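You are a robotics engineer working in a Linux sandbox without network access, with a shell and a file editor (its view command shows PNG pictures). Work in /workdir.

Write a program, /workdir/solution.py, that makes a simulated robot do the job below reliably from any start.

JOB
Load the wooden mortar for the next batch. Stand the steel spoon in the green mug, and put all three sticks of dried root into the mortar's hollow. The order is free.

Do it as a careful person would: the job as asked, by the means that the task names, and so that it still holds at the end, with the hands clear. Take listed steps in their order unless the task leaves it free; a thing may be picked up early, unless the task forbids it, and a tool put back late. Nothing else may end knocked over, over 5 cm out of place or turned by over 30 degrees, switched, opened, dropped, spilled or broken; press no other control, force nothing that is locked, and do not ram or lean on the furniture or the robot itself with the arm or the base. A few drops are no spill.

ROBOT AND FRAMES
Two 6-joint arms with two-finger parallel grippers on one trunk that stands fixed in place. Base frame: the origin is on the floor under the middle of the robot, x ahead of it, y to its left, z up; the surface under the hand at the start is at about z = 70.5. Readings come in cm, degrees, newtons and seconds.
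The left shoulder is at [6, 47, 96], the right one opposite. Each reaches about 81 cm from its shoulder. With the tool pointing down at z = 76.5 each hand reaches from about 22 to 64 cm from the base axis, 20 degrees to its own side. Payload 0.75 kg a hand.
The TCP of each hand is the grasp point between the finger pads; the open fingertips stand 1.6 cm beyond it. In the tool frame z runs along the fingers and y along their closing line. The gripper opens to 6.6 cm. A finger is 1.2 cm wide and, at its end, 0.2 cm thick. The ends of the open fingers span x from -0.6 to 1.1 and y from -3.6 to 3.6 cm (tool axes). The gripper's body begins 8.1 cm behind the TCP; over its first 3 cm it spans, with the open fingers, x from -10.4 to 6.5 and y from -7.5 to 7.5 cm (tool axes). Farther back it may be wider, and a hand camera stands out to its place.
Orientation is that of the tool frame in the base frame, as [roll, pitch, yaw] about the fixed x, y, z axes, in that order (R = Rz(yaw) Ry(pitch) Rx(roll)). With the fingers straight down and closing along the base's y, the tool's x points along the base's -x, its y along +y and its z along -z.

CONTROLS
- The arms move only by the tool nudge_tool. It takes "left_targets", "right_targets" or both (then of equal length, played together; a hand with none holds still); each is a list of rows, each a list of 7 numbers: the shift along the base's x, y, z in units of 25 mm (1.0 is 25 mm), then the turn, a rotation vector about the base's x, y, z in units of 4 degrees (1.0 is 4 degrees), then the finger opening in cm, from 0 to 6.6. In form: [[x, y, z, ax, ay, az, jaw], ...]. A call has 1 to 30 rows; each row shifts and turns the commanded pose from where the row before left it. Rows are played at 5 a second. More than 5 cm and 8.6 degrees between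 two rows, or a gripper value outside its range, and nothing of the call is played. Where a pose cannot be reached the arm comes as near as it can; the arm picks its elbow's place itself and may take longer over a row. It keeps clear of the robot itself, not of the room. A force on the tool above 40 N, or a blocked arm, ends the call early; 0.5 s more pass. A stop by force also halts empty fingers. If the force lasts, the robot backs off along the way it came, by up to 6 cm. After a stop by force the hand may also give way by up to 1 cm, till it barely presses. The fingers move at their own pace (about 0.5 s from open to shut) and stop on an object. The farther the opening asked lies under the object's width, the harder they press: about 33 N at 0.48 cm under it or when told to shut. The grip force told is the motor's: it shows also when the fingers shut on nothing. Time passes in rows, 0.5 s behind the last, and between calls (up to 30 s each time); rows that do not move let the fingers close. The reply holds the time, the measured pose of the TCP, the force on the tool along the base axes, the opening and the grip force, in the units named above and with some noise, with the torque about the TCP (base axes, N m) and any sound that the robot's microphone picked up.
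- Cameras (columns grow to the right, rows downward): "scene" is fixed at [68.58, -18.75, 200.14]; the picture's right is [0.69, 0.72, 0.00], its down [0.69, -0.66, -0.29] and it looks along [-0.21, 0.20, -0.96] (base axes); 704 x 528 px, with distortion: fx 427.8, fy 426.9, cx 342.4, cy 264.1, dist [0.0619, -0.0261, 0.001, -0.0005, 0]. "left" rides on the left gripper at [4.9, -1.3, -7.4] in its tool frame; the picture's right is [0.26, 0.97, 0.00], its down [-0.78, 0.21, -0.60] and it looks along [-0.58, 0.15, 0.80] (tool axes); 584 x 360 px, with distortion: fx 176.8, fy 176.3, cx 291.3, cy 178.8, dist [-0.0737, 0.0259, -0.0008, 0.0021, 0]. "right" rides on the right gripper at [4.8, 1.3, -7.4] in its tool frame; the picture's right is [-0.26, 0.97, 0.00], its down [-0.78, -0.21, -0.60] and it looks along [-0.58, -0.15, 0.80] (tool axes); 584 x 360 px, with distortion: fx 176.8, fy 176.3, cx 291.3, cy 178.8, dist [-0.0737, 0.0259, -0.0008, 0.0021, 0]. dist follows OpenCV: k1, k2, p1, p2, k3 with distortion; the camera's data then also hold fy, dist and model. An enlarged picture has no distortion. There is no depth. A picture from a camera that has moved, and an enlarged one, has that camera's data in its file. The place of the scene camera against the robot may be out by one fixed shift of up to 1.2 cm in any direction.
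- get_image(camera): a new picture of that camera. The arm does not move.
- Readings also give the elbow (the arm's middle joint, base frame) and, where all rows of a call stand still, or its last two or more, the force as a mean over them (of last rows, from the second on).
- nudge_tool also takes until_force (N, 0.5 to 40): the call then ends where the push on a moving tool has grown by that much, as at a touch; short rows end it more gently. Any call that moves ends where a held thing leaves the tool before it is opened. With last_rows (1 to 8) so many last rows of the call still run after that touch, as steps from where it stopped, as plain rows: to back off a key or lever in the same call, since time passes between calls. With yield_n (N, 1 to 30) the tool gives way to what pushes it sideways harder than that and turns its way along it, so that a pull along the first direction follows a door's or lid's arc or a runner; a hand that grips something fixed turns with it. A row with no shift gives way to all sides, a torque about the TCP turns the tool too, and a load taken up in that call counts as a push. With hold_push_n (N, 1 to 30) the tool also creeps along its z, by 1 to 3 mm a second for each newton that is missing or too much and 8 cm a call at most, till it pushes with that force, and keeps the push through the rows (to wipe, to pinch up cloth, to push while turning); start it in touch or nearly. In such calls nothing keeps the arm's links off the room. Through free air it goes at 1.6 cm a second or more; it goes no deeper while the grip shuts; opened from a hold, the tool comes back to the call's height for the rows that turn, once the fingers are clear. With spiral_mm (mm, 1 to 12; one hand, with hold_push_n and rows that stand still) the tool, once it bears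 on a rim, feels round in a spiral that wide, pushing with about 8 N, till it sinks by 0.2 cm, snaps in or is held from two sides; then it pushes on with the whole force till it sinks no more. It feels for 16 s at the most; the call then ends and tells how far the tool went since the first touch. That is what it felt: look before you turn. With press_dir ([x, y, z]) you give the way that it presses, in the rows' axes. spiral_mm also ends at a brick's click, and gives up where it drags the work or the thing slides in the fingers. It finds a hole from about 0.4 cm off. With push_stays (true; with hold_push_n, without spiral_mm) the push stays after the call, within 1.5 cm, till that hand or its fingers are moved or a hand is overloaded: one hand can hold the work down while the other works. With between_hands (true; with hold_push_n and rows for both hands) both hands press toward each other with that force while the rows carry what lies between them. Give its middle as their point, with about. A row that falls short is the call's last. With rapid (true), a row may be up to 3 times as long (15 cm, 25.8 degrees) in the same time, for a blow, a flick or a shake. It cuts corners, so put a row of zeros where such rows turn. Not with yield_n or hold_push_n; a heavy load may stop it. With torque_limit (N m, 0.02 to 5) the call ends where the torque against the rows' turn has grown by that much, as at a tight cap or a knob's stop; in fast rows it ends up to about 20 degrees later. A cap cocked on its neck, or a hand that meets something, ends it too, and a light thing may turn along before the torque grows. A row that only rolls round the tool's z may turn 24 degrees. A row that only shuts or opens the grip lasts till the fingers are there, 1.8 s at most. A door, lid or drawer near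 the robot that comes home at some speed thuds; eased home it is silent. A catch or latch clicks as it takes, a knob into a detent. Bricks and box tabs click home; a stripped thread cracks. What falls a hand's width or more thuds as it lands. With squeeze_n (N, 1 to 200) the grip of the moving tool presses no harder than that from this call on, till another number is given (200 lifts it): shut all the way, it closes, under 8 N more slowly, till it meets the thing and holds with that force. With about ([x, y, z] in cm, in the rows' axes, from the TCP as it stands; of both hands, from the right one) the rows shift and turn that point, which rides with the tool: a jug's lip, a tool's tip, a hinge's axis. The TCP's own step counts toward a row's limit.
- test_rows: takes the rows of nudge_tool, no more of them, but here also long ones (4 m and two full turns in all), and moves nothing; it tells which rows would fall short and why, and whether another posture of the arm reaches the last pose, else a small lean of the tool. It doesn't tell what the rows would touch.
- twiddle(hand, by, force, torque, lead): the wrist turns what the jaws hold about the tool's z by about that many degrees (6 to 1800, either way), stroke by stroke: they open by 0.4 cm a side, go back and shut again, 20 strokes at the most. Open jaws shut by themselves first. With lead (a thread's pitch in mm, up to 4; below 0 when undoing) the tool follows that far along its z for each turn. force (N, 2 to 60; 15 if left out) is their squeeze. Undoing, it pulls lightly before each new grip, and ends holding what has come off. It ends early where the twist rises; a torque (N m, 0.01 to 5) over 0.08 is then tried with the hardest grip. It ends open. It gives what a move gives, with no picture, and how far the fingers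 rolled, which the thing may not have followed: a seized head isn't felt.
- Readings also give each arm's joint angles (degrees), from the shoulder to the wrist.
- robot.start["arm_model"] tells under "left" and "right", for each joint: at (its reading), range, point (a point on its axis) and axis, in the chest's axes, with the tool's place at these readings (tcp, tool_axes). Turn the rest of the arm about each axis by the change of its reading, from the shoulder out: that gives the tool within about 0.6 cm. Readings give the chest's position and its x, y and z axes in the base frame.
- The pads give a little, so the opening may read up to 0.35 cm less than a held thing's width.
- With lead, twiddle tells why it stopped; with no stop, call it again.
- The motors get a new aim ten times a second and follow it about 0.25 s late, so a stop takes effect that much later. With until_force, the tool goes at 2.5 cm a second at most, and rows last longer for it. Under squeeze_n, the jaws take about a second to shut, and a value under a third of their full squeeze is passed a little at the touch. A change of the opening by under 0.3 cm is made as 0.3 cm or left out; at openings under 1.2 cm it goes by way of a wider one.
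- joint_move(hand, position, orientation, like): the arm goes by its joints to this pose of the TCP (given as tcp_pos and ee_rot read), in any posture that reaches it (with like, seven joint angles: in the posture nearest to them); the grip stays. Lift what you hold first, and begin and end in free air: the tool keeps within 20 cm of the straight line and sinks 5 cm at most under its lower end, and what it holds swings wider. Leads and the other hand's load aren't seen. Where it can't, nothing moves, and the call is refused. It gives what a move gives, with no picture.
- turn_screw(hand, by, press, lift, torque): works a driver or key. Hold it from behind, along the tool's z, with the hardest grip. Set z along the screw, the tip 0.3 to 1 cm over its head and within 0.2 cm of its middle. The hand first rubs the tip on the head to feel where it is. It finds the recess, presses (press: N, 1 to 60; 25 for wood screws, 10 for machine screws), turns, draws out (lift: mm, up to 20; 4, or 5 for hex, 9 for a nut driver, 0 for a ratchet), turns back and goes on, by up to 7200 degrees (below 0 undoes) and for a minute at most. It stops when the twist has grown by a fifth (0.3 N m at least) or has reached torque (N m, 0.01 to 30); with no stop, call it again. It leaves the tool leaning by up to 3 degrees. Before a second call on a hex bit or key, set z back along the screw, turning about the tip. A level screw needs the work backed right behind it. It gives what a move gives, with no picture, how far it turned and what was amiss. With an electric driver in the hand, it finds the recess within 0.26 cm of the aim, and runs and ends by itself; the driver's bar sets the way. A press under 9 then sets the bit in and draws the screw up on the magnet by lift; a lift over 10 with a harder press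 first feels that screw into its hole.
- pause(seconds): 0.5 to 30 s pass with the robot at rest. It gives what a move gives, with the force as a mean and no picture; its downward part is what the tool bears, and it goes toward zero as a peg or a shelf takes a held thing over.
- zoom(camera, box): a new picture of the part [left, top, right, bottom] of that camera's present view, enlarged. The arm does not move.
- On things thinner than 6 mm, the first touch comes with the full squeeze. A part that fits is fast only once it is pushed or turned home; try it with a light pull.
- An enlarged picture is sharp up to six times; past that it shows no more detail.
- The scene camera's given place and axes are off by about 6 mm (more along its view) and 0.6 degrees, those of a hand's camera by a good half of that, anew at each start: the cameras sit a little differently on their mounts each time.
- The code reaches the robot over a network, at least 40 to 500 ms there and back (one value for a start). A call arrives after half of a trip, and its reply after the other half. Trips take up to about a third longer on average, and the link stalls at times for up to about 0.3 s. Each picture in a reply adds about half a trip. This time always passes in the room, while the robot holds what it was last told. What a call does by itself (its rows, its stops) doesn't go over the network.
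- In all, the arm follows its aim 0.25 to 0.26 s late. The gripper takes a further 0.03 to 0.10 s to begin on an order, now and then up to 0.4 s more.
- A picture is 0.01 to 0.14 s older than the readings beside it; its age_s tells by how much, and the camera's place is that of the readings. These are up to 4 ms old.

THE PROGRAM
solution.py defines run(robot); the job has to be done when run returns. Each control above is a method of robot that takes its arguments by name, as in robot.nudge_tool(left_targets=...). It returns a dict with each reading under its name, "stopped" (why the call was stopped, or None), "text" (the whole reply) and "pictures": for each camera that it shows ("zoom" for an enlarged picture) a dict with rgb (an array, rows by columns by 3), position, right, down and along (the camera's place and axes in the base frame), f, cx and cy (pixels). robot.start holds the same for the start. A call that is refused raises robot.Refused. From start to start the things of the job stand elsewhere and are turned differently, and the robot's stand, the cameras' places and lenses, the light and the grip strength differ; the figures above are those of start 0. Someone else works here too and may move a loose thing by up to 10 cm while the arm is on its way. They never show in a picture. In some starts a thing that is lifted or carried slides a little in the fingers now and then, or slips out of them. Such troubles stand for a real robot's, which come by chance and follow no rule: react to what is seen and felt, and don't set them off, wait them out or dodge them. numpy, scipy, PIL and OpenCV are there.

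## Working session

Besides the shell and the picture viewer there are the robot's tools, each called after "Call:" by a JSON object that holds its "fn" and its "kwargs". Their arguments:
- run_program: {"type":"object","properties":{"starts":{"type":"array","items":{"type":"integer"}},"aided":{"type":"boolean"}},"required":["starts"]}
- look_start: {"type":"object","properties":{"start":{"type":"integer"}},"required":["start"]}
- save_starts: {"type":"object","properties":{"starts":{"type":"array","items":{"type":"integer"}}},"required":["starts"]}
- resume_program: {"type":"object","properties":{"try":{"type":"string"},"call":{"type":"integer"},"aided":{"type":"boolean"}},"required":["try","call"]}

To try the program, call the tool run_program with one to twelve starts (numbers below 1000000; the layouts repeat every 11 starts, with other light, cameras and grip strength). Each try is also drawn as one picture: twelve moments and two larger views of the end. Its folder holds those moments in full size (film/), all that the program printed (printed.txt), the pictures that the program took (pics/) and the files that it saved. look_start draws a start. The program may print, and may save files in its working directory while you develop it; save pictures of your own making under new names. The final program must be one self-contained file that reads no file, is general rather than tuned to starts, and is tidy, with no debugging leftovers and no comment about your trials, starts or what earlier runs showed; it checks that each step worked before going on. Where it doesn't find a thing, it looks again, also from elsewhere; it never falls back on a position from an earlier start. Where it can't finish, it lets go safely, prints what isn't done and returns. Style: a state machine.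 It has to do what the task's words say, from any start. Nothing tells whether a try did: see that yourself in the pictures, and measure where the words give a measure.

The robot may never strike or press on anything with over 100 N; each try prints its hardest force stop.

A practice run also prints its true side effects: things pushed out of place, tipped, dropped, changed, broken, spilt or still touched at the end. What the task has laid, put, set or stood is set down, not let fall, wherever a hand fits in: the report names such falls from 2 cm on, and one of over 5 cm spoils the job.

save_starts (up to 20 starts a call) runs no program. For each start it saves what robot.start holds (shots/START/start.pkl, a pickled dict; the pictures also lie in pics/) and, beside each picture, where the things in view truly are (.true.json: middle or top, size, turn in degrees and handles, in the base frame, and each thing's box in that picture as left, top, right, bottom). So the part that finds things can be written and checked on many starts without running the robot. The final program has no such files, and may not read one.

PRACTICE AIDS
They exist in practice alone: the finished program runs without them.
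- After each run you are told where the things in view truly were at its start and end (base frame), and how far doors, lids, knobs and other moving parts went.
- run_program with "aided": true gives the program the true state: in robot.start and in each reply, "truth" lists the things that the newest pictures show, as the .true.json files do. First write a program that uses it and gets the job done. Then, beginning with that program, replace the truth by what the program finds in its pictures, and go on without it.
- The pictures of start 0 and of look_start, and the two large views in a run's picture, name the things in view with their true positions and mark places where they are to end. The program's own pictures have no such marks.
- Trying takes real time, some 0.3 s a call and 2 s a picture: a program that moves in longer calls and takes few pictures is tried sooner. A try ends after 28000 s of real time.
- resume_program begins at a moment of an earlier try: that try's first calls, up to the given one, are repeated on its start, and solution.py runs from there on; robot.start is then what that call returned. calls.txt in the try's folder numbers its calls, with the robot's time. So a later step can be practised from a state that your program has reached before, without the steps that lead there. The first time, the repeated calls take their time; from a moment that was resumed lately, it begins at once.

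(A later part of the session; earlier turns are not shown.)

```bash
cd /workdir && cat dev/parts/d_find.py
```

```text
# ------------------------------------------------------------------------------------ shapes

MORTAR_HALF = np.array([18.0, 11.6])
MORTAR_TOP = 83.0
HOLLOW, HOLLOW_DEPTH = 9.6, 8.3
MUG_RADIUS, MUG_TOP, MUG_FLOOR, MUG_HANDLE = 3.9, 80.0, 71.2, 7.7
STICK_HALF = np.array([4.9, 1.5, 1.15])
LARGEST_PATCH = 130.0  # square cm; all the sticks together cover less
TUBS = ((10.6, 90.2), (16.5, 80.5))  # radius and height of the rims of the pail and the basin
# The spoon from the end of its handle to the tip of its bowl: station, half width, height.
SPOON = np.array([[-9.45, 0.0, -0.48], [-9.3, 0.35, -0.5], [-8.5, 0.65, -0.58], [-7.0, 0.63, -0.57],
                  [-5.0, 0.57, -0.38], [-3.0, 0.46, -0.12], [-1.0, 0.36, 0.17], [1.0, 0.27, 0.47],
                  [2.3, 0.3, 0.58], [3.3, 0.47, 0.28], [3.7, 1.04, 0.2], [4.5, 1.65, 0.08], [5.5, 1.97, -0.03],
                  [6.5, 2.0, -0.06], [7.5, 1.77, -0.02], [8.5, 1.32, 0.02], [9.1, 0.85, 0.05], [9.45, 0.0, 0.06]])
SPOON_ROLLS = (-14, 14, 180)  # it rests on either side of its bowl, or bowl down
SPOON_RISE, SPOON_SUPPORT, HANDLE_SUPPORT = 0.9, 0.5, 0.38


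class Outline:
    """Evenly spaced points along lines; crosswise adds weight to the parts that run along y."""

    def __init__(self, lines, spacing, crosswise=0.0):
        points, along = [], []
        for line in lines:
            run = np.concatenate([[0.0], np.cumsum(norm(np.diff(line, axis=0)))])
            at = np.linspace(0, run[-1], round(run[-1] / spacing) + 1)
            ends = np.column_stack([np.interp(at, run, values) for values in line.T])
            points.append((ends[1:] + ends[:-1]) / 2)
            along.append(unit(np.diff(ends, axis=0)))
        self.points, self.along = np.vstack(points), np.vstack(along)
        self.weight = 1 + crosswise * np.abs(self.along[:, 1])
        self.weight /= self.weight.sum()


def circle(radius, count=72):
    angles = np.linspace(0, 2 * np.pi, count)
    return np.column_stack([radius * np.cos(angles), radius * np.sin(angles), np.zeros(count)])


def rectangle(half):
    return np.array([[1, 1, 0], [-1, 1, 0], [-1, -1, 0], [1, -1, 0], [1, 1, 0]]) * [half[0], half[1], 0.0]


HOLLOW_OUTLINE = Outline([circle(HOLLOW)], 0.8)
BLOCK_OUTLINE = Outline([rectangle(MORTAR_HALF - [0.3, 0.5])], 1.0)
MUG_OUTLINE = Outline([circle(MUG_RADIUS - 0.1)], 0.5)
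SPOON_OUTLINE = Outline([np.vstack([SPOON, SPOON[-2::-1] * [1, -1, 1]])], 0.4, 2.0)
HANDLE_OUTLINE = Outline([np.vstack([SPOON[7::-1], SPOON[1:8] * [1, -1, 1]])], 0.4, 2.0)


# ------------------------------------------------------------------------------------ finding

def edges(rgb, valid, blur=0.8):
    """Edges as complex numbers: twice the angle of the edge's normal, and a strength that levels off at 1."""
    smooth = cv2.GaussianBlur(np.sqrt(rgb.astype(np.float32)), (0, 0), blur)
    slope = cv2.Sobel(smooth, -1, 1, 0, scale=0.125) + 1j * cv2.Sobel(smooth, -1, 0, 1, scale=0.125)
    doubled = (slope * slope).mean(axis=2)
    return doubled / (np.abs(doubled) + 0.04) * cv2.erode(valid.astype(np.uint8), np.ones((5, 5), np.uint8))


def tan(rgb, valid=None):
    """1 for the colour of the roots, 0 for wood, steel, cloth and table."""
    red, green, blue = np.moveaxis(rgb, -1, 0)
    warmth = np.minimum(red, 1.25 * green) - np.maximum(blue, 2.5 * green - 1.6 * red)
    return np.clip(10 * warmth / (red + 40) - 0.9, 0, 1)


def green(rgb, valid=None):
    return np.clip(8 * (rgb[..., 1] - np.maximum(rgb[..., 0], rgb[..., 2])) / (rgb[..., 1] + 25) - 0.4, 0, 1)


def red(rgb, valid=None):
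    return np.clip(8 * (rgb[..., 0] - 2 * np.maximum(rgb[..., 1], rgb[..., 2])) / (rgb[..., 0] + 40), 0, 1)


def bright(rgb, valid):
    """1 for what is as bright as a root against the dark hollow, 0 for the hollow and the powder in it."""
    light = rgb[..., 0] + rgb[..., 1] - 0.6 * rgb[..., 2]
    dark, brightest = np.percentile(light[valid] if valid.any() else light, [25, 96])
    return np.clip(5 * light / max(brightest, 5.2 * dark, 1.0) - 2.5, 0, 1)


def sample(image, pixels, how=cv2.INTER_LINEAR):
    flat = pixels.reshape(-1, pixels.shape[-2], 2).astype(np.float32)
    return cv2.remap(image, flat, None, how).reshape(pixels.shape[:-1] + image.shape[2:])


def behind_mortar(mortar, eye, points):
    """Which of the points the mortar's wood hides from the eye."""
    local = inverse(mortar)
    start, ray = apply(local, eye), (points - eye) @ local[:3, :3].T + 1e-6
    low, high = np.append(-MORTAR_HALF, TABLE - MORTAR_TOP), np.append(MORTAR_HALF, -0.3)
    first, second = (low - start) / ray, (high - start) / ray
    enter, leave = np.minimum(first, second).max(-1), np.maximum(first, second).min(-1)
    in_hollow = (norm(start + enter[..., None] * ray) < HOLLOW - 0.5) & (norm(start + ray) < HOLLOW)
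    return (enter < leave) & (enter < 1) & (leave > 0) & ~in_hollow


def around(frame, radius):
    return frame[:2, 3] - radius, frame[:2, 3] + radius


class Plane:
    """A level grid onto which pictures are drawn; columns run along x, rows along y."""

    def __init__(self, area, height, step):
        self.step = step
        x, y = np.meshgrid(*(np.arange(low, high, step) for low, high in zip(*area)))
        self.points = np.stack([x, y, np.full_like(x, height)], -1)

    def fused(self, views, feature, mortar=None):
        """Mean of a feature over the pictures, and how much of a view of each cell they give."""
        total, seen = 0.0, 0.0
        for view in views:
            pixels = view.project(self.points)
            ray = view.eye - self.points
            steep = ray[..., 2] / norm(ray)
            valid = sample(view.free, pixels, cv2.INTER_NEAREST) > 0
            if mortar is not None:
                valid &= ~behind_mortar(mortar, view.eye, self.points)
            weight = valid * np.clip(2.5 * steep - 0.75, 0.0, 1.0)
            total = total + feature(sample(view.colours(), pixels), valid) * weight
            seen = seen + weight
        return total / np.maximum(seen, 0.3), seen

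    def under_stick(self, frame, margin):
        return (np.abs(apply(inverse(frame), self.points)[..., :2]) < STICK_HALF[:2] + margin).all(-1)

    def peaks(self, scores, yaws, count, apart):
        """Best poses in a stack of score maps, one map for each yaw."""
        best, which, found = scores.max(axis=0), scores.argmax(axis=0), []
        for _ in range(count):
            cell = np.unravel_index(best.argmax(), best.shape)
            found.append((float(best[cell]), pose(self.points[cell], rot(2, yaws[which[cell]]))))
            best[norm(self.points - self.points[cell]) < apart] = -1e3
        return found

    def outline_scores(self, field, outline, yaws):
        """How well the edges follow an outline, for each place and yaw."""
        half = math.ceil(norm(outline.points).max() / self.step) + 1
        parts = [cv2.GaussianBlur(part.astype(np.float32), (0, 0), 1.0) for part in (field.real, field.imag)]
        scores = []
        for yaw in yaws:
            points, along = outline.points @ rot(2, yaw).T, outline.along @ rot(2, yaw).T
            cells = np.round(points[:, :2] / self.step).astype(int) + half
            kernel = np.zeros((2 * half + 1,) * 2, np.complex64)
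            np.add.at(kernel, (cells[:, 1], cells[:, 0]), -(along[:, 0] + 1j * along[:, 1])**2 * outline.weight)
            scores.append(sum(cv2.filter2D(part, -1, np.ascontiguousarray(weights), borderType=cv2.BORDER_CONSTANT)
                              for part, weights in zip(parts, (kernel.real, kernel.imag))))
        return np.array(scores)

    def bar_scores(self, field, seen, yaws, in_view=0.8):
        """How much fuller a stick's footprint is than the band around it, for each place and yaw."""
        half = math.ceil(7.0 / self.step)
        cells = np.stack(np.meshgrid(*[np.arange(-half, half + 1) * self.step] * 2), -1)
        seen = np.clip(seen / 0.3, 0, 1).astype(np.float32)

        def mean(mask, least):
            total, share = (cv2.filter2D(part, -1, (mask / mask.sum()).astype(np.float32), borderType=cv2.BORDER_CONSTANT)
                            for part in (field.astype(np.float32), seen))
            return total / np.maximum(share, least)

        scores = []
        for yaw in yaws:
            gap = (np.abs(cells @ rot(2, yaw)[:2, :2]) - STICK_HALF[:2]).max(-1)
            band = np.clip(gap / 0.4, 0, 1) * np.clip((1.4 - gap) / 0.4, 0, 1)
            scores.append(mean(np.clip(0.5 - gap / 0.4, 0, 1), in_view) - mean(band, 0.6))
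        return np.array(scores)


def edge_support(outline, frames, views, blur):
    """For each pose, the mean strength of the edges that lie along the outline in the pictures."""
    points = spread_out(frames, outline.points)
    along = outline.along @ frames[0, :3, :3].T
    total, seen = 0.0, 0.0
    for view in views:
        first = view.project(points[0])
        visible = sample(view.free, first, cv2.INTER_NEAREST) * outline.weight
        if visible.sum() > 0.2:
            dx, dy = unit(view.project(points[0] + 0.05 * along) - first).T
            wanted = np.column_stack([dy * dy - dx * dx, -2 * dx * dy]) * visible[:, None]
            total = total + (sample(view.edges(blur), view.project(points)) * wanted).sum(axis=(1, 2))
            seen += visible.sum()
    return total / max(seen, 0.45) + np.zeros(len(frames))


def refine(score, frame, spread, rounds=10, count=90):
    """The pose near frame with the best score; spread gives the shifts and turns to try, in its own axes."""
    random = np.random.default_rng(0)
    free = np.flatnonzero(spread)
    scale = np.array(spread, float)[free]
    mean, cover = np.zeros(len(free)), np.eye(len(free))
    for done in np.linspace(0, 1, rounds):
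        tries = np.vstack([mean, random.multivariate_normal(mean, cover, count)])
        steps = np.zeros((len(tries), 6))
        steps[:, free] = tries * scale
        frames = np.tile(np.eye(4), (len(tries), 1, 1))
        frames[:, :3, :3], frames[:, :3, 3] = turn_of(steps[:, 3:]), steps[:, :3]
        frames = frame @ frames
        scores = score(frames, 2.0 if done < 0.35 else 0.7)
        elite = tries[np.argsort(-scores + 0.002 * (tries**2).sum(1))[:count // 6]]
        mean, cover = elite.mean(axis=0), 0.3 * cover + 0.8 * np.atleast_2d(np.cov(elite.T))
    return float(scores[0]), frames[0]


def fit_outline(outline, frame, views, spread):
    return refine(lambda frames, blur: edge_support(outline, frames, views, blur), frame, spread)


def find_ring(views, outline, area, height, step):
    """Support and pose of the likeliest level rings of that size, the best first."""
    plane = Plane(area, height, step)
    scores = plane.outline_scores(plane.fused(views, edges)[0], outline, [0.0])
    return sorted((fit_outline(outline, frame, views, (step, step, 0.3 * (len(views) > 2), 0, 0, 0))
                   for _, frame in plane.peaks(scores, [0.0], 3, 2.0)), key=lambda fit: -fit[0])


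def find_mortar(views, area, known=None):
    """The middle of the mortar's top, with x along the block; a known mortar that has not moved keeps its yaw."""
    support, hollow = find_ring(views, HOLLOW_OUTLINE, area, MORTAR_TOP - 0.4, 0.25)[0]
    dbg('hollow', support, hollow[:3, 3])
    if support < 0.45:
        return None
    centre = np.append(hollow[:2, 3], MORTAR_TOP)
    if known is not None and norm(centre - known[:3, 3]) < 1.5:
        return pose(centre, known[:3, :3])
    plane, yaws = Plane(around(hollow, 24), MORTAR_TOP - 0.4, 0.25), np.arange(0, 180, 3.0)
    scores = plane.outline_scores(plane.fused(views, edges)[0], BLOCK_OUTLINE, yaws)
    block = plane.peaks(scores - (norm(plane.points - centre) > 1.5), yaws, 1, 1.0)[0][1]
    return pose(centre, fit_outline(BLOCK_OUTLINE, block, views, (0.3, 0.3, 0, 0, 0, 2))[1][:3, :3])


def balance_colours(arm, views, mortar):
    """Set the camera's gains so that the mortar's bare wood looks grey."""
    points = apply(mortar, [(x, y, 0) for x in (-16, -14, -12, 12, 14, 16) for y in range(-8, 9, 2)])
    colours = []
    for view in views:
        pixels = view.project(points[None])
        if view.arm is arm:
            colours += list(sample(view.rgb, pixels)[sample(view.free, pixels, cv2.INTER_NEAREST) > 0])
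    if len(colours) > 20:
        colours = np.array(colours, np.float32) + 1
        arm.white = 160 / np.median(colours[:, 1]) * np.median(colours[:, 1:2] / colours, axis=0)


def find_mug(views, area):
    """The middle of the mug's rim, with x toward the handle."""
    for support, rim in find_ring(views, MUG_OUTLINE, area, MUG_TOP, 0.2):
        plane = Plane(around(rim, 9), MUG_TOP - 2.5, 0.25)
        glaze = ndimage.gaussian_filter(plane.fused(views, green)[0], 2)
        away = (plane.points - rim[:3, 3])[..., :2]
        dbg('mug', support, rim[:3, 3], glaze.sum() * plane.step**2)
        if support > 0.5 and glaze.sum() * plane.step**2 > 2.0:
            handle = np.argmax(glaze * (np.abs(norm(away) - MUG_HANDLE + 1.2) < 0.5))
            return pose(np.append(rim[:2, 3], MUG_TOP), rot(2, heading(away.reshape(-1, 2)[handle])))
    return None


def mug_is_gone(view, mug):
    """Whether a picture from close by shows that the mug's rim is not at its place. The fingers may hide it."""
    in_view = sample(view.free, view.project(apply(mug, MUG_OUTLINE.points)), cv2.INTER_NEAREST).mean()
    support, rim = fit_outline(MUG_OUTLINE, mug, [view], (0.5, 0.5, 0.3, 0, 0, 0))
    dbg('rim', support, in_view, (rim - mug)[:3, 3])
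    return in_view > 0.45 and (support < 0.45 or norm((rim - mug)[:2, 3]) > 2.0)


def find_tubs(views):
    """Rim and radius of the pail and the basin that stand behind the work."""
    tubs = []
    for radius, height in TUBS:
        support, rim = find_ring(views, Outline([circle(radius)], 1.0), ((30, -85), (105, 85)), height, 0.5)[0]
        if support > 0.45:
            tubs.append((rim[:3, 3], radius))
    return tubs


def find_spoon(views, area, floor, mortar):
    """Support and pose of the likeliest spoon that lies on a level surface, bowl up or down."""
    plane, yaws = Plane(area, floor + SPOON_RISE, 0.2), np.arange(0, 360, 3.0)
    scores = plane.outline_scores(plane.fused(views, edges, mortar)[0], SPOON_OUTLINE, yaws)
    fits = []
    for _, frame in plane.peaks(scores, yaws, 3, 2.0):
        clear = [view for view in views if behind_mortar(mortar, view.eye, apply(frame, SPOON)).mean() < 0.35]
        spread = (0.4, 0.3, 0.4, 5, 4, 2) if len(clear) > 1 else (0.4, 0.3, 0, 5, 0, 2)
        fits += [fit_outline(SPOON_OUTLINE, frame @ pose(turn=rot(0, roll)), clear, spread) for roll in SPOON_ROLLS]
    dbg('spoon', floor, np.array([fit[0] for fit in fits]))
    return max(fits, key=lambda fit: fit[0])


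def find_sticks(views, area, floor, mortar):
    """Poses of the sticks that lie on the table, or on the mortar's top, the clearest first."""
    plane, yaws = Plane(area, floor + 1.5, 0.2), np.arange(0, 180, 4.0)
    field, seen = plane.fused(views, tan, mortar if floor == TABLE else None)
    if floor == TABLE:
        # The brush is tan as well, but it has a red tip.
        patches = ndimage.label(field > 0.4)[0]
        painted = ndimage.binary_dilation(ndimage.binary_erosion(plane.fused(views, red)[0] > 0.5), iterations=6)
        large = np.flatnonzero(np.bincount(patches.ravel()) * plane.step**2 > LARGEST_PATCH)
        field[np.isin(patches, [*patches[painted], *large]) & (patches > 0)] = 0
    else:
        local = apply(inverse(mortar), plane.points)[..., :2]
        field *= (np.abs(local) < MORTAR_HALF + 3).all(-1) & (norm(local) > HOLLOW - 1)
    found = []
    while len(found) < 3:
        score, frame = plane.peaks(plane.bar_scores(field, seen, yaws), yaws, 1, 1.0)[0]
        dbg('stick', floor, score, frame[:2, 3], heading(frame[:, 0]))
        if score < 0.5:
            break
        found.append(shifted(frame, UP * (STICK_HALF[2] - 1.5)))
        field[plane.under_stick(frame, 0.6)] = 0
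    return found


def likeliest(outline, views, groups):
    """Support and pose of the best fit near any of many poses; those within a group are turned alike."""
    frames = np.concatenate(groups)
    rough = np.concatenate([edge_support(outline, group, views, 2.0) for group in groups])
    fits = [fit_outline(outline, frames[index], views, (0.4, 0.4, 0.4, 12, 3, 3)) for index in np.argsort(-rough)[:4]]
    dbg('leaning', np.array([fit[0] for fit in fits]))
    return max(fits, key=lambda fit: fit[0])


def find_spoon_in_hollow(views, mortar):
    """Support and pose of the likeliest spoon that has one end in the hollow and leans on its rim."""
    rims = [(math.sqrt(HOLLOW**2 - y**2), y, 0.3) for y in np.arange(-6.0, 6.1, 0.5)]
    groups, turns = [], [pose(turn=rot(2, end) @ rot(0, face)) for end in (0, 180) for face in (0, 180)]
    for slope in range(22, 50, 5):
        sine, cosine = math.sin(math.radians(slope)), math.cos(math.radians(slope))
        inside = [min(2 * rim[0] * cosine, HOLLOW_DEPTH / sine) for rim in rims]
        frames = np.array([pose(rim, rot(1, -slope)) @ pose((SPOON[-1, 0] - length, 0, 0)) for rim, length in zip(rims, inside)])
        groups += [mortar @ pose(turn=rot(2, yaw)) @ frames @ turn for yaw in range(0, 360, 5) for turn in turns]
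    return likeliest(SPOON_OUTLINE, sorted(views, key=lambda view: unit(mortar[:3, 3] - view.eye)[2])[:6], groups)


def spoons_in_mug(mug, yaws, leans, spins):
    """Poses of the spoon with its bowl's tip on the mug's floor and its handle leaning toward the rim."""
    floor = np.append(mug[:2, 3], MUG_FLOOR)
    return np.array([pose(floor, rot(2, yaw)) @ pose((4.2 * math.tan(math.radians(lean)), 0, 0), rot(1, 90 - lean) @ rot(0, spin))
                     @ pose((-SPOON[-1, 0], 0, 0)) for yaw in yaws for lean in leans for spin in spins])


def spoon_stands(views, mug):
    """Whether the spoon's handle sticks out of the mug, with its face or its edge against the rim."""
    return any(likeliest(HANDLE_OUTLINE, views, spoons_in_mug(mug, range(0, 360, 6), leans, spins)[:, None])[0] > HANDLE_SUPPORT
               for leans, spins in (((24, 30, 36), (0, 180)), ((14, 21, 28, 35), (90, 270))))


def find_laid_stick(views, mortar, known):
    """Pose of a stick in the hollow, other than the known ones, or None. There the sticks are the brightest things."""
    best, yaws = (0.0, None), np.arange(0, 180, 4.0)
    for height in (76.8, 78.2, 79.6):
        plane = Plane(around(mortar, HOLLOW + 2), height, 0.2)
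        field, seen = plane.fused(views, bright, mortar)
        for frame in known:
            hidden = plane.under_stick(frame, 0.4)
            field[hidden] = seen[hidden] = 0
        best = max(best, plane.peaks(plane.bar_scores(field, seen, yaws, 0.6), yaws, 1, 1.0)[0], key=lambda fit: fit[0])
    dbg('laid', best[0], best[1] is not None and (best[1][:3, 3], heading(best[1][:, 0])))
    return best[1] if best[0] > 0.35 else None


def stick_is_laid(views, mortar, frame):
    plane = Plane(around(mortar, HOLLOW + 2), frame[2, 3] + STICK_HALF[2], 0.2)
    dbg('still laid', plane.fused(views, bright, mortar)[0][plane.under_stick(frame, 0.0)].mean())
    return plane.fused(views, bright, mortar)[0][plane.under_stick(frame, 0.0)].mean() > 0.25
```

```bash
cd /workdir && cat dev/parts/e_world.py dev/parts/f_plan.py
```

```text
# -------------------------------------------------------------------------------------- room

WORK_AREA = np.array([18.0, -74.0]), np.array([84.0, 64.0])
STICKS = 3
STAND = pose((-4.0, 0.0, 43.0)), np.array([21.0, 60.0, 40.0])
# Rail, motor, bracket, camera and wrist in the right tool's axes: lowest and highest corner.
HAND_BOXES = (((-1.8, -7.5, -10.2), (1.8, 7.5, -7.8)), ((-6.5, -2.2, -13.5), (2.0, 2.2, -9.8)),
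              ((-11.0, -2.2, -14.0), (-6.5, 2.2, -9.8)), ((3.5, 0.3, -9.5), (6.4, 2.5, -7.3)),
              ((-3.5, -2.5, -22.0), (1.3, 2.5, -13.5)))


def box_distance(local, half):
    gap = np.abs(local) - half
    return norm(np.maximum(gap, 0)) + np.minimum(gap.max(-1), 0)


def post_distance(points, top, radius):
    gap = np.stack([norm(points[..., :2] - top[:2]) - radius, points[..., 2] - top[2]], -1)
    return norm(np.maximum(gap, 0)) + np.minimum(gap.max(-1), 0)


def rod_distance(points, start, end, radius):
    along = np.clip((points - start) @ (end - start) / ((end - start) @ (end - start)), 0, 1)
    return norm(points - start - along[..., None] * (end - start)) - radius


def mortar_distance(local):
    return np.maximum(box_distance(local + 10 * UP, np.append(MORTAR_HALF, 10.0)), HOLLOW - norm(local - 0.3 * UP))


def mug_distance(local, with_spoon):
    if with_spoon:
        return post_distance(local, 10 * UP, 9.5)
    handle = box_distance(local - [4.0, 0, -5.5], [MUG_HANDLE - 4.0, 0.8, 4.5])
    return np.minimum(post_distance(local, np.zeros(3), MUG_RADIUS), handle)


@functools.cache
def hand_points(sign, jaw):
    """Points on the hand in the tool's axes, but for the fingertips, and the room that each needs."""
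    fingers = []
    for z in (0.6, -0.4, -1.5, -2.5, -3.6, -5.2, -6.5):
        low, high, inner, outer = (np.interp(-z, -FINGER_SECTIONS[:, 0], values) for values in FINGER_SECTIONS.T[1:])
        fingers += [(x, side * (jaw / 2 + y), z) for side in (-1, 1) for x in (low, high) for y in (inner, outer)]
    body = [point for low, high in HAND_BOXES for point in itertools.product(
        *(np.linspace(a, b, 2 + int((b - a) / 3.1)) for a, b in zip(low, high)))]
    points = np.vstack([fingers, body]) * [1, sign, 1]
    return points, np.interp(-points[:, 2], [-0.6, 6.0], [0.3, 1.0])


class World:
    """What is known of the things on the table."""

    def __init__(self):
        self.mortar = self.mug = self.spoon = None
        self.standing = False
        self.tubs, self.sticks, self.laid, self.failed_grips = [], [], [], []

    def undone(self):
        parts = [] if self.standing else ["the spoon does not stand in the mug"]
        return parts + [f"only {len(self.laid)} of the sticks are in the hollow"] * (len(self.laid) < STICKS)

    def take_stock(self, views):
        """Find all things anew in the pictures of a survey; tells whether none is missing."""
        if not self.see_mortar(views, WORK_AREA):
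            return False
        for arm in {view.arm for view in views}:
            balance_colours(arm, views, self.mortar)
        self.mug, self.tubs = find_mug(views, WORK_AREA), find_tubs(views)
        seen = self.mug is not None and spoon_stands(views, self.mug)
        self.spoon = None if seen else self.lying_spoon(views)
        self.standing = seen or (self.standing and self.mug is not None and self.spoon is None)
        self.sticks = [Stick(frame, floor) for floor, area in ((MORTAR_TOP, around(self.mortar, 28)), (TABLE, WORK_AREA))
                       for frame in find_sticks(views, area, floor, self.mortar)]
        rest = max(0, STICKS - len(self.sticks))
        self.laid = [stick for stick in self.laid if stick_is_laid(views, self.mortar, stick.frame)][:rest]
        while len(self.laid) < rest:
            frame = find_laid_stick(views, self.mortar, [stick.frame for stick in self.laid])
            if frame is None:
                break
            self.laid.append(self.stick_in_hollow(frame))
        return self.mug is not None and bool(self.standing or self.spoon) and len(self.sticks + self.laid) >= STICKS

    def see_mortar(self, views, area):
        found = find_mortar(views, area, self.mortar)
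        if found is not None:
            for stick in self.laid:
                stick.frame = shifted(stick.frame, (found - self.mortar)[:3, 3])
            self.mortar = found
        return found is not None

    def see_mug(self, views, area):
        """A single picture shows the handle poorly, so a mug that has not moved keeps its yaw."""
        found = find_mug(views, area)
        if found is not None:
            self.mug = pose(found[:3, 3], (self.mug if norm((found - self.mug)[:3, 3]) < 1.5 else found)[:3, :3])
        return found is not None

    def stick_in_hollow(self, frame):
        """A stick at that place in the hollow, as low as what is there lets it lie."""
        above = pose(np.append(frame[:2, 3], MORTAR_TOP), rot(2, heading(frame[:, 0])))
        rest = self.lowered(above[None], Stick.points, None, 0.6)[0]
        return Stick(rest, rest[2, 3] - STICK_HALF[2])

    def spoon_candidates(self, views):
        """Support, pose and floor of what may be the spoon. Far from the mug the pestle may pass for it."""
        yield *find_spoon(views, around(self.mortar, 30), MORTAR_TOP, self.mortar), MORTAR_TOP
        yield *find_spoon_in_hollow(views, self.mortar), MORTAR_TOP
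        if self.mug is not None:
            yield *find_spoon(views, around(self.mug, 28), TABLE, self.mortar), TABLE
        support, frame = find_spoon(views, WORK_AREA, TABLE, self.mortar)
        yield support - 0.08, frame, TABLE

    def lying_spoon(self, views):
        best, spoon = SPOON_SUPPORT, None
        for support, frame, floor in self.spoon_candidates(views):
            if support > best:
                best, spoon = support, Spoon(frame, min(floor, frame[2, 3] - SPOON_RISE))
            if best > SPOON_SUPPORT + 0.1:
                break
        return spoon

    def obstacles(self, but):
        """Middle, radius and distance function of everything except the thing named by but."""
        yield STAND[0], 65.0, lambda points: box_distance(apply(inverse(STAND[0]), points), STAND[1])
        for top, radius in self.tubs:
            yield pose(top), radius + 1.5, lambda points: post_distance(points, top + UP, radius + 1.5)
        if self.mortar is not None:
            yield self.mortar, 22.0, lambda points: mortar_distance(apply(inverse(self.mortar), points))
        if self.mug is not None:
            yield self.mug, 9.0, lambda points: mug_distance(apply(inverse(self.mug), points), self.spoon is None)
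        for thing in [self.spoon, *self.sticks, *self.laid]:
            if thing and thing is not but:
                yield thing.frame, 10.0, thing.distance

    def distance(self, points, but=None):
        """Distance of points from the table and from what is on it, up to some cm."""
        flat = points.reshape(-1, 3)
        nearest, low, high = points[..., 2] - TABLE, flat[:, :2].min(axis=0), flat[:, :2].max(axis=0)
        for frame, radius, distance in self.obstacles(but):
            if norm(frame[:2, 3] - np.clip(frame[:2, 3], low, high)) < radius + 5:
                nearest = np.minimum(nearest, distance(points))
        return nearest

    def clearance(self, arm, tools, jaws, but=None):
        """For each tool pose, the room that the hand has beyond what it needs; that of the fingers counts most."""
        shapes = [hand_points(arm.sign, round(float(jaw), 1)) for jaw in np.broadcast_to(jaws, len(tools))]
        points, needed = np.array([shape[0] for shape in shapes]), shapes[0][1]
        room = self.distance(spread_out(tools, points), but) - needed
        return (room * np.interp(-points[0, :, 2], [-0.6, 4.0], [4.0, 1.0])).min(axis=1)

    def peril(self, points):
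        """How bad it would be to lose a load at the points: high up, toward the table's front edge, or over the hollow."""
        away = points - self.mortar[:3, 3]
        return (0.15 * np.maximum(0, away[:, 2] - 6) + 0.25 * np.maximum(0, -away[:, 0] - 4)
                + 0.3 * np.clip(HOLLOW + 4 - norm(away[:, :2]), 0, 4))

    def lowered(self, frames, points, but, overlap=0.0):
        """The poses let down until the points rest on something."""
        frames = frames.copy()
        for _ in range(12):
            frames[:, 2, 3] -= self.distance(spread_out(frames, points), but).min(axis=1) + overlap
        return frames


# ------------------------------------------------------------------------------------- things

@dataclass
class Grip:
    """A way to hold a thing: the tool's pose in the thing's stance, and the opening to come in with."""
    tool: np.ndarray
    jaw: float
    cost: float


class Thing:
    """Something to be carried that lies on a level surface; x runs along it."""

    def __init__(self, frame, floor):
        self.frame, self.floor = frame, floor

    def is_held(self, arm):
        return self.widths[0] < arm.width < self.widths[1]

    @property
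    def stance(self):
        """The frame in which its grips are given."""
        return pose(self.frame[:3, 3], rot(2, heading(self.frame[:, 0])))

    def grip(self, station, turn, jaw, cost):
        """The grip with the thing's middle line between the pads and the fingertips just off the surface."""
        tips = np.vstack([(FINGER[0] + [0, self.width / 2, 0]) * [1, side, 1] for side in (-1, 1)])
        height = self.floor + self.tip_gap - (tips @ turn[2]).min() - self.frame[2, 3]
        beside = self.pinch_point(station) - turn[:, 0] * FINGERTIP[0]
        return Grip(pose(beside + turn[:, 2] * (height - beside[2]) / turn[2, 2], turn), jaw, cost)

    def entry(self, tool, jaw):
        """The pose for the open fingers: higher by as much as the lower finger sinks when they open."""
        return shifted(tool, UP * abs(tool[2, 1]) * (jaw - self.width) / 2)

    def resting_places(self, world):
        """Poses on the flat ends of the mortar's top, where the other hand can take over."""
        face = rot(0, 180 * (self.frame[2, 2] < 0))
        frames = np.array([world.mortar @ pose((side * x, y, self.rise), rot(2, yaw + turn) @ face)
                           for side in (-1, 1) for x, y, yaw in self.end_places for turn in (0, 180)])
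        return frames[world.distance(spread_out(frames, self.points) + 1.5 * UP, self).min(axis=1) > 1.2]


class Stick(Thing):
    name = "stick of root"
    width, widths = 2.7, (1.5, 4.0)
    reach, rise, tip_gap = 6.0, STICK_HALF[2], 0.25
    end_places = [(14.0, y, 90) for y in (-5.5, -3, 0, 3, 5.5)] + [(12.5, 7, 135), (12.5, -7, 45), (11.5, 8.5, 0), (11.5, -8.5, 0)]
    points = np.array([(x, y, z) for x in np.linspace(-4.8, 4.8, 7) for y, z in ((-1.4, -0.5), (-0.6, -1.15), (0.6, -1.15), (1.4, -0.5))])

    def distance(self, points):
        return box_distance(apply(inverse(self.frame), points), STICK_HALF - 0.8) - 0.8

    def pinch_point(self, station):
        return np.array([station, 0.0, 0.0])

    def grips(self):
        return [self.grip(station, hand_turn(facing, pitch, roll), jaw,
                          0.06 * station**2 + 0.01 * abs(pitch) + 0.05 * abs(roll) + 0.3 * (6.0 - jaw))
                for station in (-3.0, -1.5, 0.0, 1.5, 3.0) for facing in (0, 180) for pitch in (-28, -14, 0, 14, 24, 34)
                for roll in (-30, -20, -10, 0, 10, 20, 30) for jaw in (6.0, 4.4)]

    def goals(self, world):
        """Resting poses in the hollow, and their cost: the farther a stick could still slide down, the worse."""
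        frames = np.array([pose(world.mortar[:3, 3], rot(2, yaw)) @ pose((x, y, 2.0)) for yaw in range(0, 360, 12)
                           for x in (-2.0, -1.0, 0.0, 1.0, 2.0) for y in (-4.0, -3.0, -1.5, 0.0, 1.5, 3.0, 4.0)])
        frames = world.lowered(frames, self.points, self)
        rise = frames[:, 2, 3] - frames[:, 2, 3].min()
        return frames[rise < 1.6], 0.8 * rise[rise < 1.6]

    def seen_again(self, view, world, radius):
        """The stick's pose in a new picture; its neighbours are put right too where they have moved."""
        found = find_sticks([view], around(self.frame, radius + 8), self.floor, world.mortar)
        known = [stick for stick in world.sticks if stick.floor == self.floor]
        apart = np.array([[min(norm((frame - stick.frame)[:3, 3]), 13.0) for frame in found] for stick in known])
        own = None
        for i, j in zip(*linear_sum_assignment(np.sqrt(apart))):
            frame = found[j] @ pose(turn=rot(2, 180 * (found[j][:3, 0] @ known[i].frame[:3, 0] < 0)))
            if known[i] is self and apart[i, j] < 13.0:
                own = frame
            elif 2.5 < apart[i, j] < 13.0:
                known[i].frame = frame
        return own


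class Spoon(Thing):
    name = "spoon"
    width, widths, on_edge = 0.8, (0.08, 1.6), 0.45
    reach, rise, tip_gap = 9.0, SPOON_RISE, 0.05
    end_places = [(13.8, y, 90) for y in (-1.0, 0.0, 1.0)]
    points = np.vstack([SPOON[::2], SPOON[::2] * [1, -1, 1], [[6.3, 0, -0.9]]])

    def distance(self, points):
        handle, neck, bowl = apply(self.frame, [[-9.0, 0, -0.3], [5.5, 0, 0], [7.5, 0, 0]])
        return np.minimum(rod_distance(points, handle, neck, 0.7), rod_distance(points, neck, bowl, 2.0))

    @property
    def stance(self):
        """The spoon rests on one side of its bowl. The fingers tilt with it, or the thin handle rolls between them."""
        return self.frame @ pose(turn=rot(0, 180 * (self.frame[2, 2] < 0)))

    def pinch_point(self, station):
        return np.array([station, 0.0, np.sign(self.frame[2, 2]) * np.interp(station, SPOON[:, 0], SPOON[:, 2])])

    def grips(self):
        """Leaning toward the handle's end spares the wrist later; facing that end, the camera sees the bowl."""
        return [self.grip(station, hand_turn(facing, lean if facing == 0 else -lean, roll), 3.6,
                          0.02 * abs(lean - 34) + 0.08 * abs(roll) + 1.0 * (facing == 0) + 0.3 * abs(station + 2))
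                for station in (1.0, -2.0, -3.0, -5.0, -7.0) for facing in (0, 180) for lean in (-34, -22, -10, 0, 10, 18, 26, 34)
                for roll in (-35, -24, -14, -7, 0, 7, 14, 24, 35)]

    def goals(self, world):
        """Poses in the mug with the bowl's tip on its floor, leaning as the spoon will when let go."""
        frames = spoons_in_mug(world.mug, range(0, 360, 10), (19, 24), (0, 180))
        return frames, 5.0 * (frames[:, 2, 0] - frames[:, 2, 0].min())

    def seen_again(self, view, world, radius):
        """The spoon's pose in a new picture, which shows better than a survey which way up it lies."""
        flat = pose(np.append(self.frame[:2, 3], self.floor + SPOON_RISE), rot(2, heading(self.frame[:, 0])))
        guesses = [self.frame] + [flat @ pose(turn=rot(0, roll)) for roll in SPOON_ROLLS if abs(self.frame[2, 0]) < 0.12]
        fits = [fit_outline(SPOON_OUTLINE, guess, [view], (0.4, 0.4, 0, 4, 0, 2)) for guess in guesses]
        dbg('again', np.array([fit[0] for fit in fits]))
        if max(support for support, _ in fits) < SPOON_SUPPORT + 0.1:
            fits.append(find_spoon([view], around(self.frame, radius + 10), self.floor, world.mortar))
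        support, frame = max(fits, key=lambda fit: fit[0])
        return frame if support > SPOON_SUPPORT else None


# ---------------------------------------------------------------------------------- planning

HIGHEST_COST, RELAY_COST = 4.5, 1.6
OVER_MUG = 11.0  # the spoon goes straight down by so much


@dataclass
class Plan:
    """Which arm takes a thing how, and whether it only lays it ready for a second grip."""
    arm: Arm
    grip: Grip = None
    relay: bool = False
    cost: float = math.inf


def raised(arm, tool, by):
    """The pose higher by so much, drawn toward the shoulder near the end of the reach, where friction feels like a blow."""
    inward = unit((arm.shoulder - tool[:3, 3]) * [1, 1, 0])
    poses = [shifted(tool, UP * by + inward * pull) for pull in np.arange(0, 0.35 * by + 0.1, 0.5)]
    easy = (higher for higher in poses if arm.solve(higher, spare=min(2.5, 0.3 * by)) is not None)
    return next(easy, poses[-1] if arm.solve(poses[-1]) is not None else None)


def ranked(world, arm, thing, tools, jaws, costs):
    """Yield cost and index of the tool poses that are free and within reach, the best first."""
    spare = arm.upper + arm.fore - norm(tools[:, :3, 3] - tools[:, :3, 2] * arm.hand - arm.shoulder)
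    costs = costs + np.where(spare > 1.0, 0.15 * np.maximum(0, 4.0 - spare), np.inf)
    order, waiting = np.argsort(costs)[:np.isfinite(costs).sum()], []
    for first in range(0, len(order), 24):
        batch = order[first:first + 24]
        for index, room in zip(batch, world.clearance(arm, tools[batch], np.broadcast_to(jaws, len(tools))[batch], thing)):
            q = arm.solve(tools[index]) if room > 0 else None
            if q is not None and q[4] > LEAST_WRIST_BEND + 8 and raised(arm, tools[index], 9.0) is not None:
                heapq.heappush(waiting, (costs[index] + 0.7 * max(0, 1.5 - room) + 0.002 * abs(q[5]), index))
        while waiting and (first + 24 >= len(order) or waiting[0][0] <= costs[order[first + 24]]):
            yield heapq.heappop(waiting)


def picks(world, arm, thing, grips):
    """Like ranked, for grips; those that resemble one that has failed come later."""
    tools = np.array([thing.entry(thing.stance @ grip.tool, grip.jaw) for grip in grips])
    costs = np.array([grip.cost for grip in grips])
    for failed in world.failed_grips:
        costs += 0.8 * np.exp(-norm(tools[:, :3, 3] - failed[:3, 3]) / 3 - 2 * norm(tools[:, :3, 2] - failed[:3, 2]))
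    return ranked(world, arm, thing, tools, [grip.jaw for grip in grips], costs)


def best_place(world, arm, thing, hold, goals):
    """Cost and tool pose for the best of the goals; hold is the tool's pose in the thing's frame."""
    frames, costs = goals
    for cost, index in ranked(world, arm, thing, frames @ hold, thing.width + 1.4, costs):
        tool, upright = frames[index] @ hold, frames[index][2, 0] < -0.5
        if not upright or arm.solve(shifted(tool, OVER_MUG * UP), spare=2.5) is not None:
            return cost, tool
    return math.inf, None


def best_plan(world, arm, thing, goals, relay=False):
    best, grips = Plan(arm), thing.grips()
    for cost, index in picks(world, arm, thing, grips):
        if cost >= best.cost or cost > HIGHEST_COST:
            break
        cost += best_place(world, arm, thing, inverse(thing.frame) @ thing.stance @ grips[index].tool, goals)[0]
        if cost < best.cost:
            best = Plan(arm, grips[index], relay, cost)
    return best


def relay_goals(world, robot, thing):
    """The places on the mortar's top from which an arm can finish with a new grip, and what that costs."""
    frames = thing.resting_places(world)
    goals, laid = thing.goals(world), type(thing)(frames[0], MORTAR_TOP)
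    costs = np.full(len(frames), np.inf)
    for taker, grip in itertools.product(robot.arms, sorted(laid.grips(), key=lambda grip: grip.cost)[:30]):
        hold = inverse(laid.frame) @ laid.stance @ grip.tool
        finish = best_place(world, taker, thing, hold, goals)[0]
        for cost, index in ranked(world, taker, thing, frames @ hold, grip.jaw, np.full(len(frames), grip.cost + finish)):
            costs[index] = min(costs[index], cost)
    return frames, costs


def make_plan(world, robot, thing):
    """The best way to bring a thing to its goal, in one go if that is not too tight; None if there is none."""
    goals = thing.goals(world)
    plan = min((best_plan(world, arm, thing, goals) for arm in robot.arms), key=lambda plan: plan.cost)
    if plan.cost > 2 * RELAY_COST:
        goals = relay_goals(world, robot, thing)
        relay = min((best_plan(world, arm, thing, goals, relay=True) for arm in robot.arms), key=lambda plan: plan.cost)
        plan = relay if relay.cost + RELAY_COST < plan.cost else plan
    return plan if plan.grip else None
```

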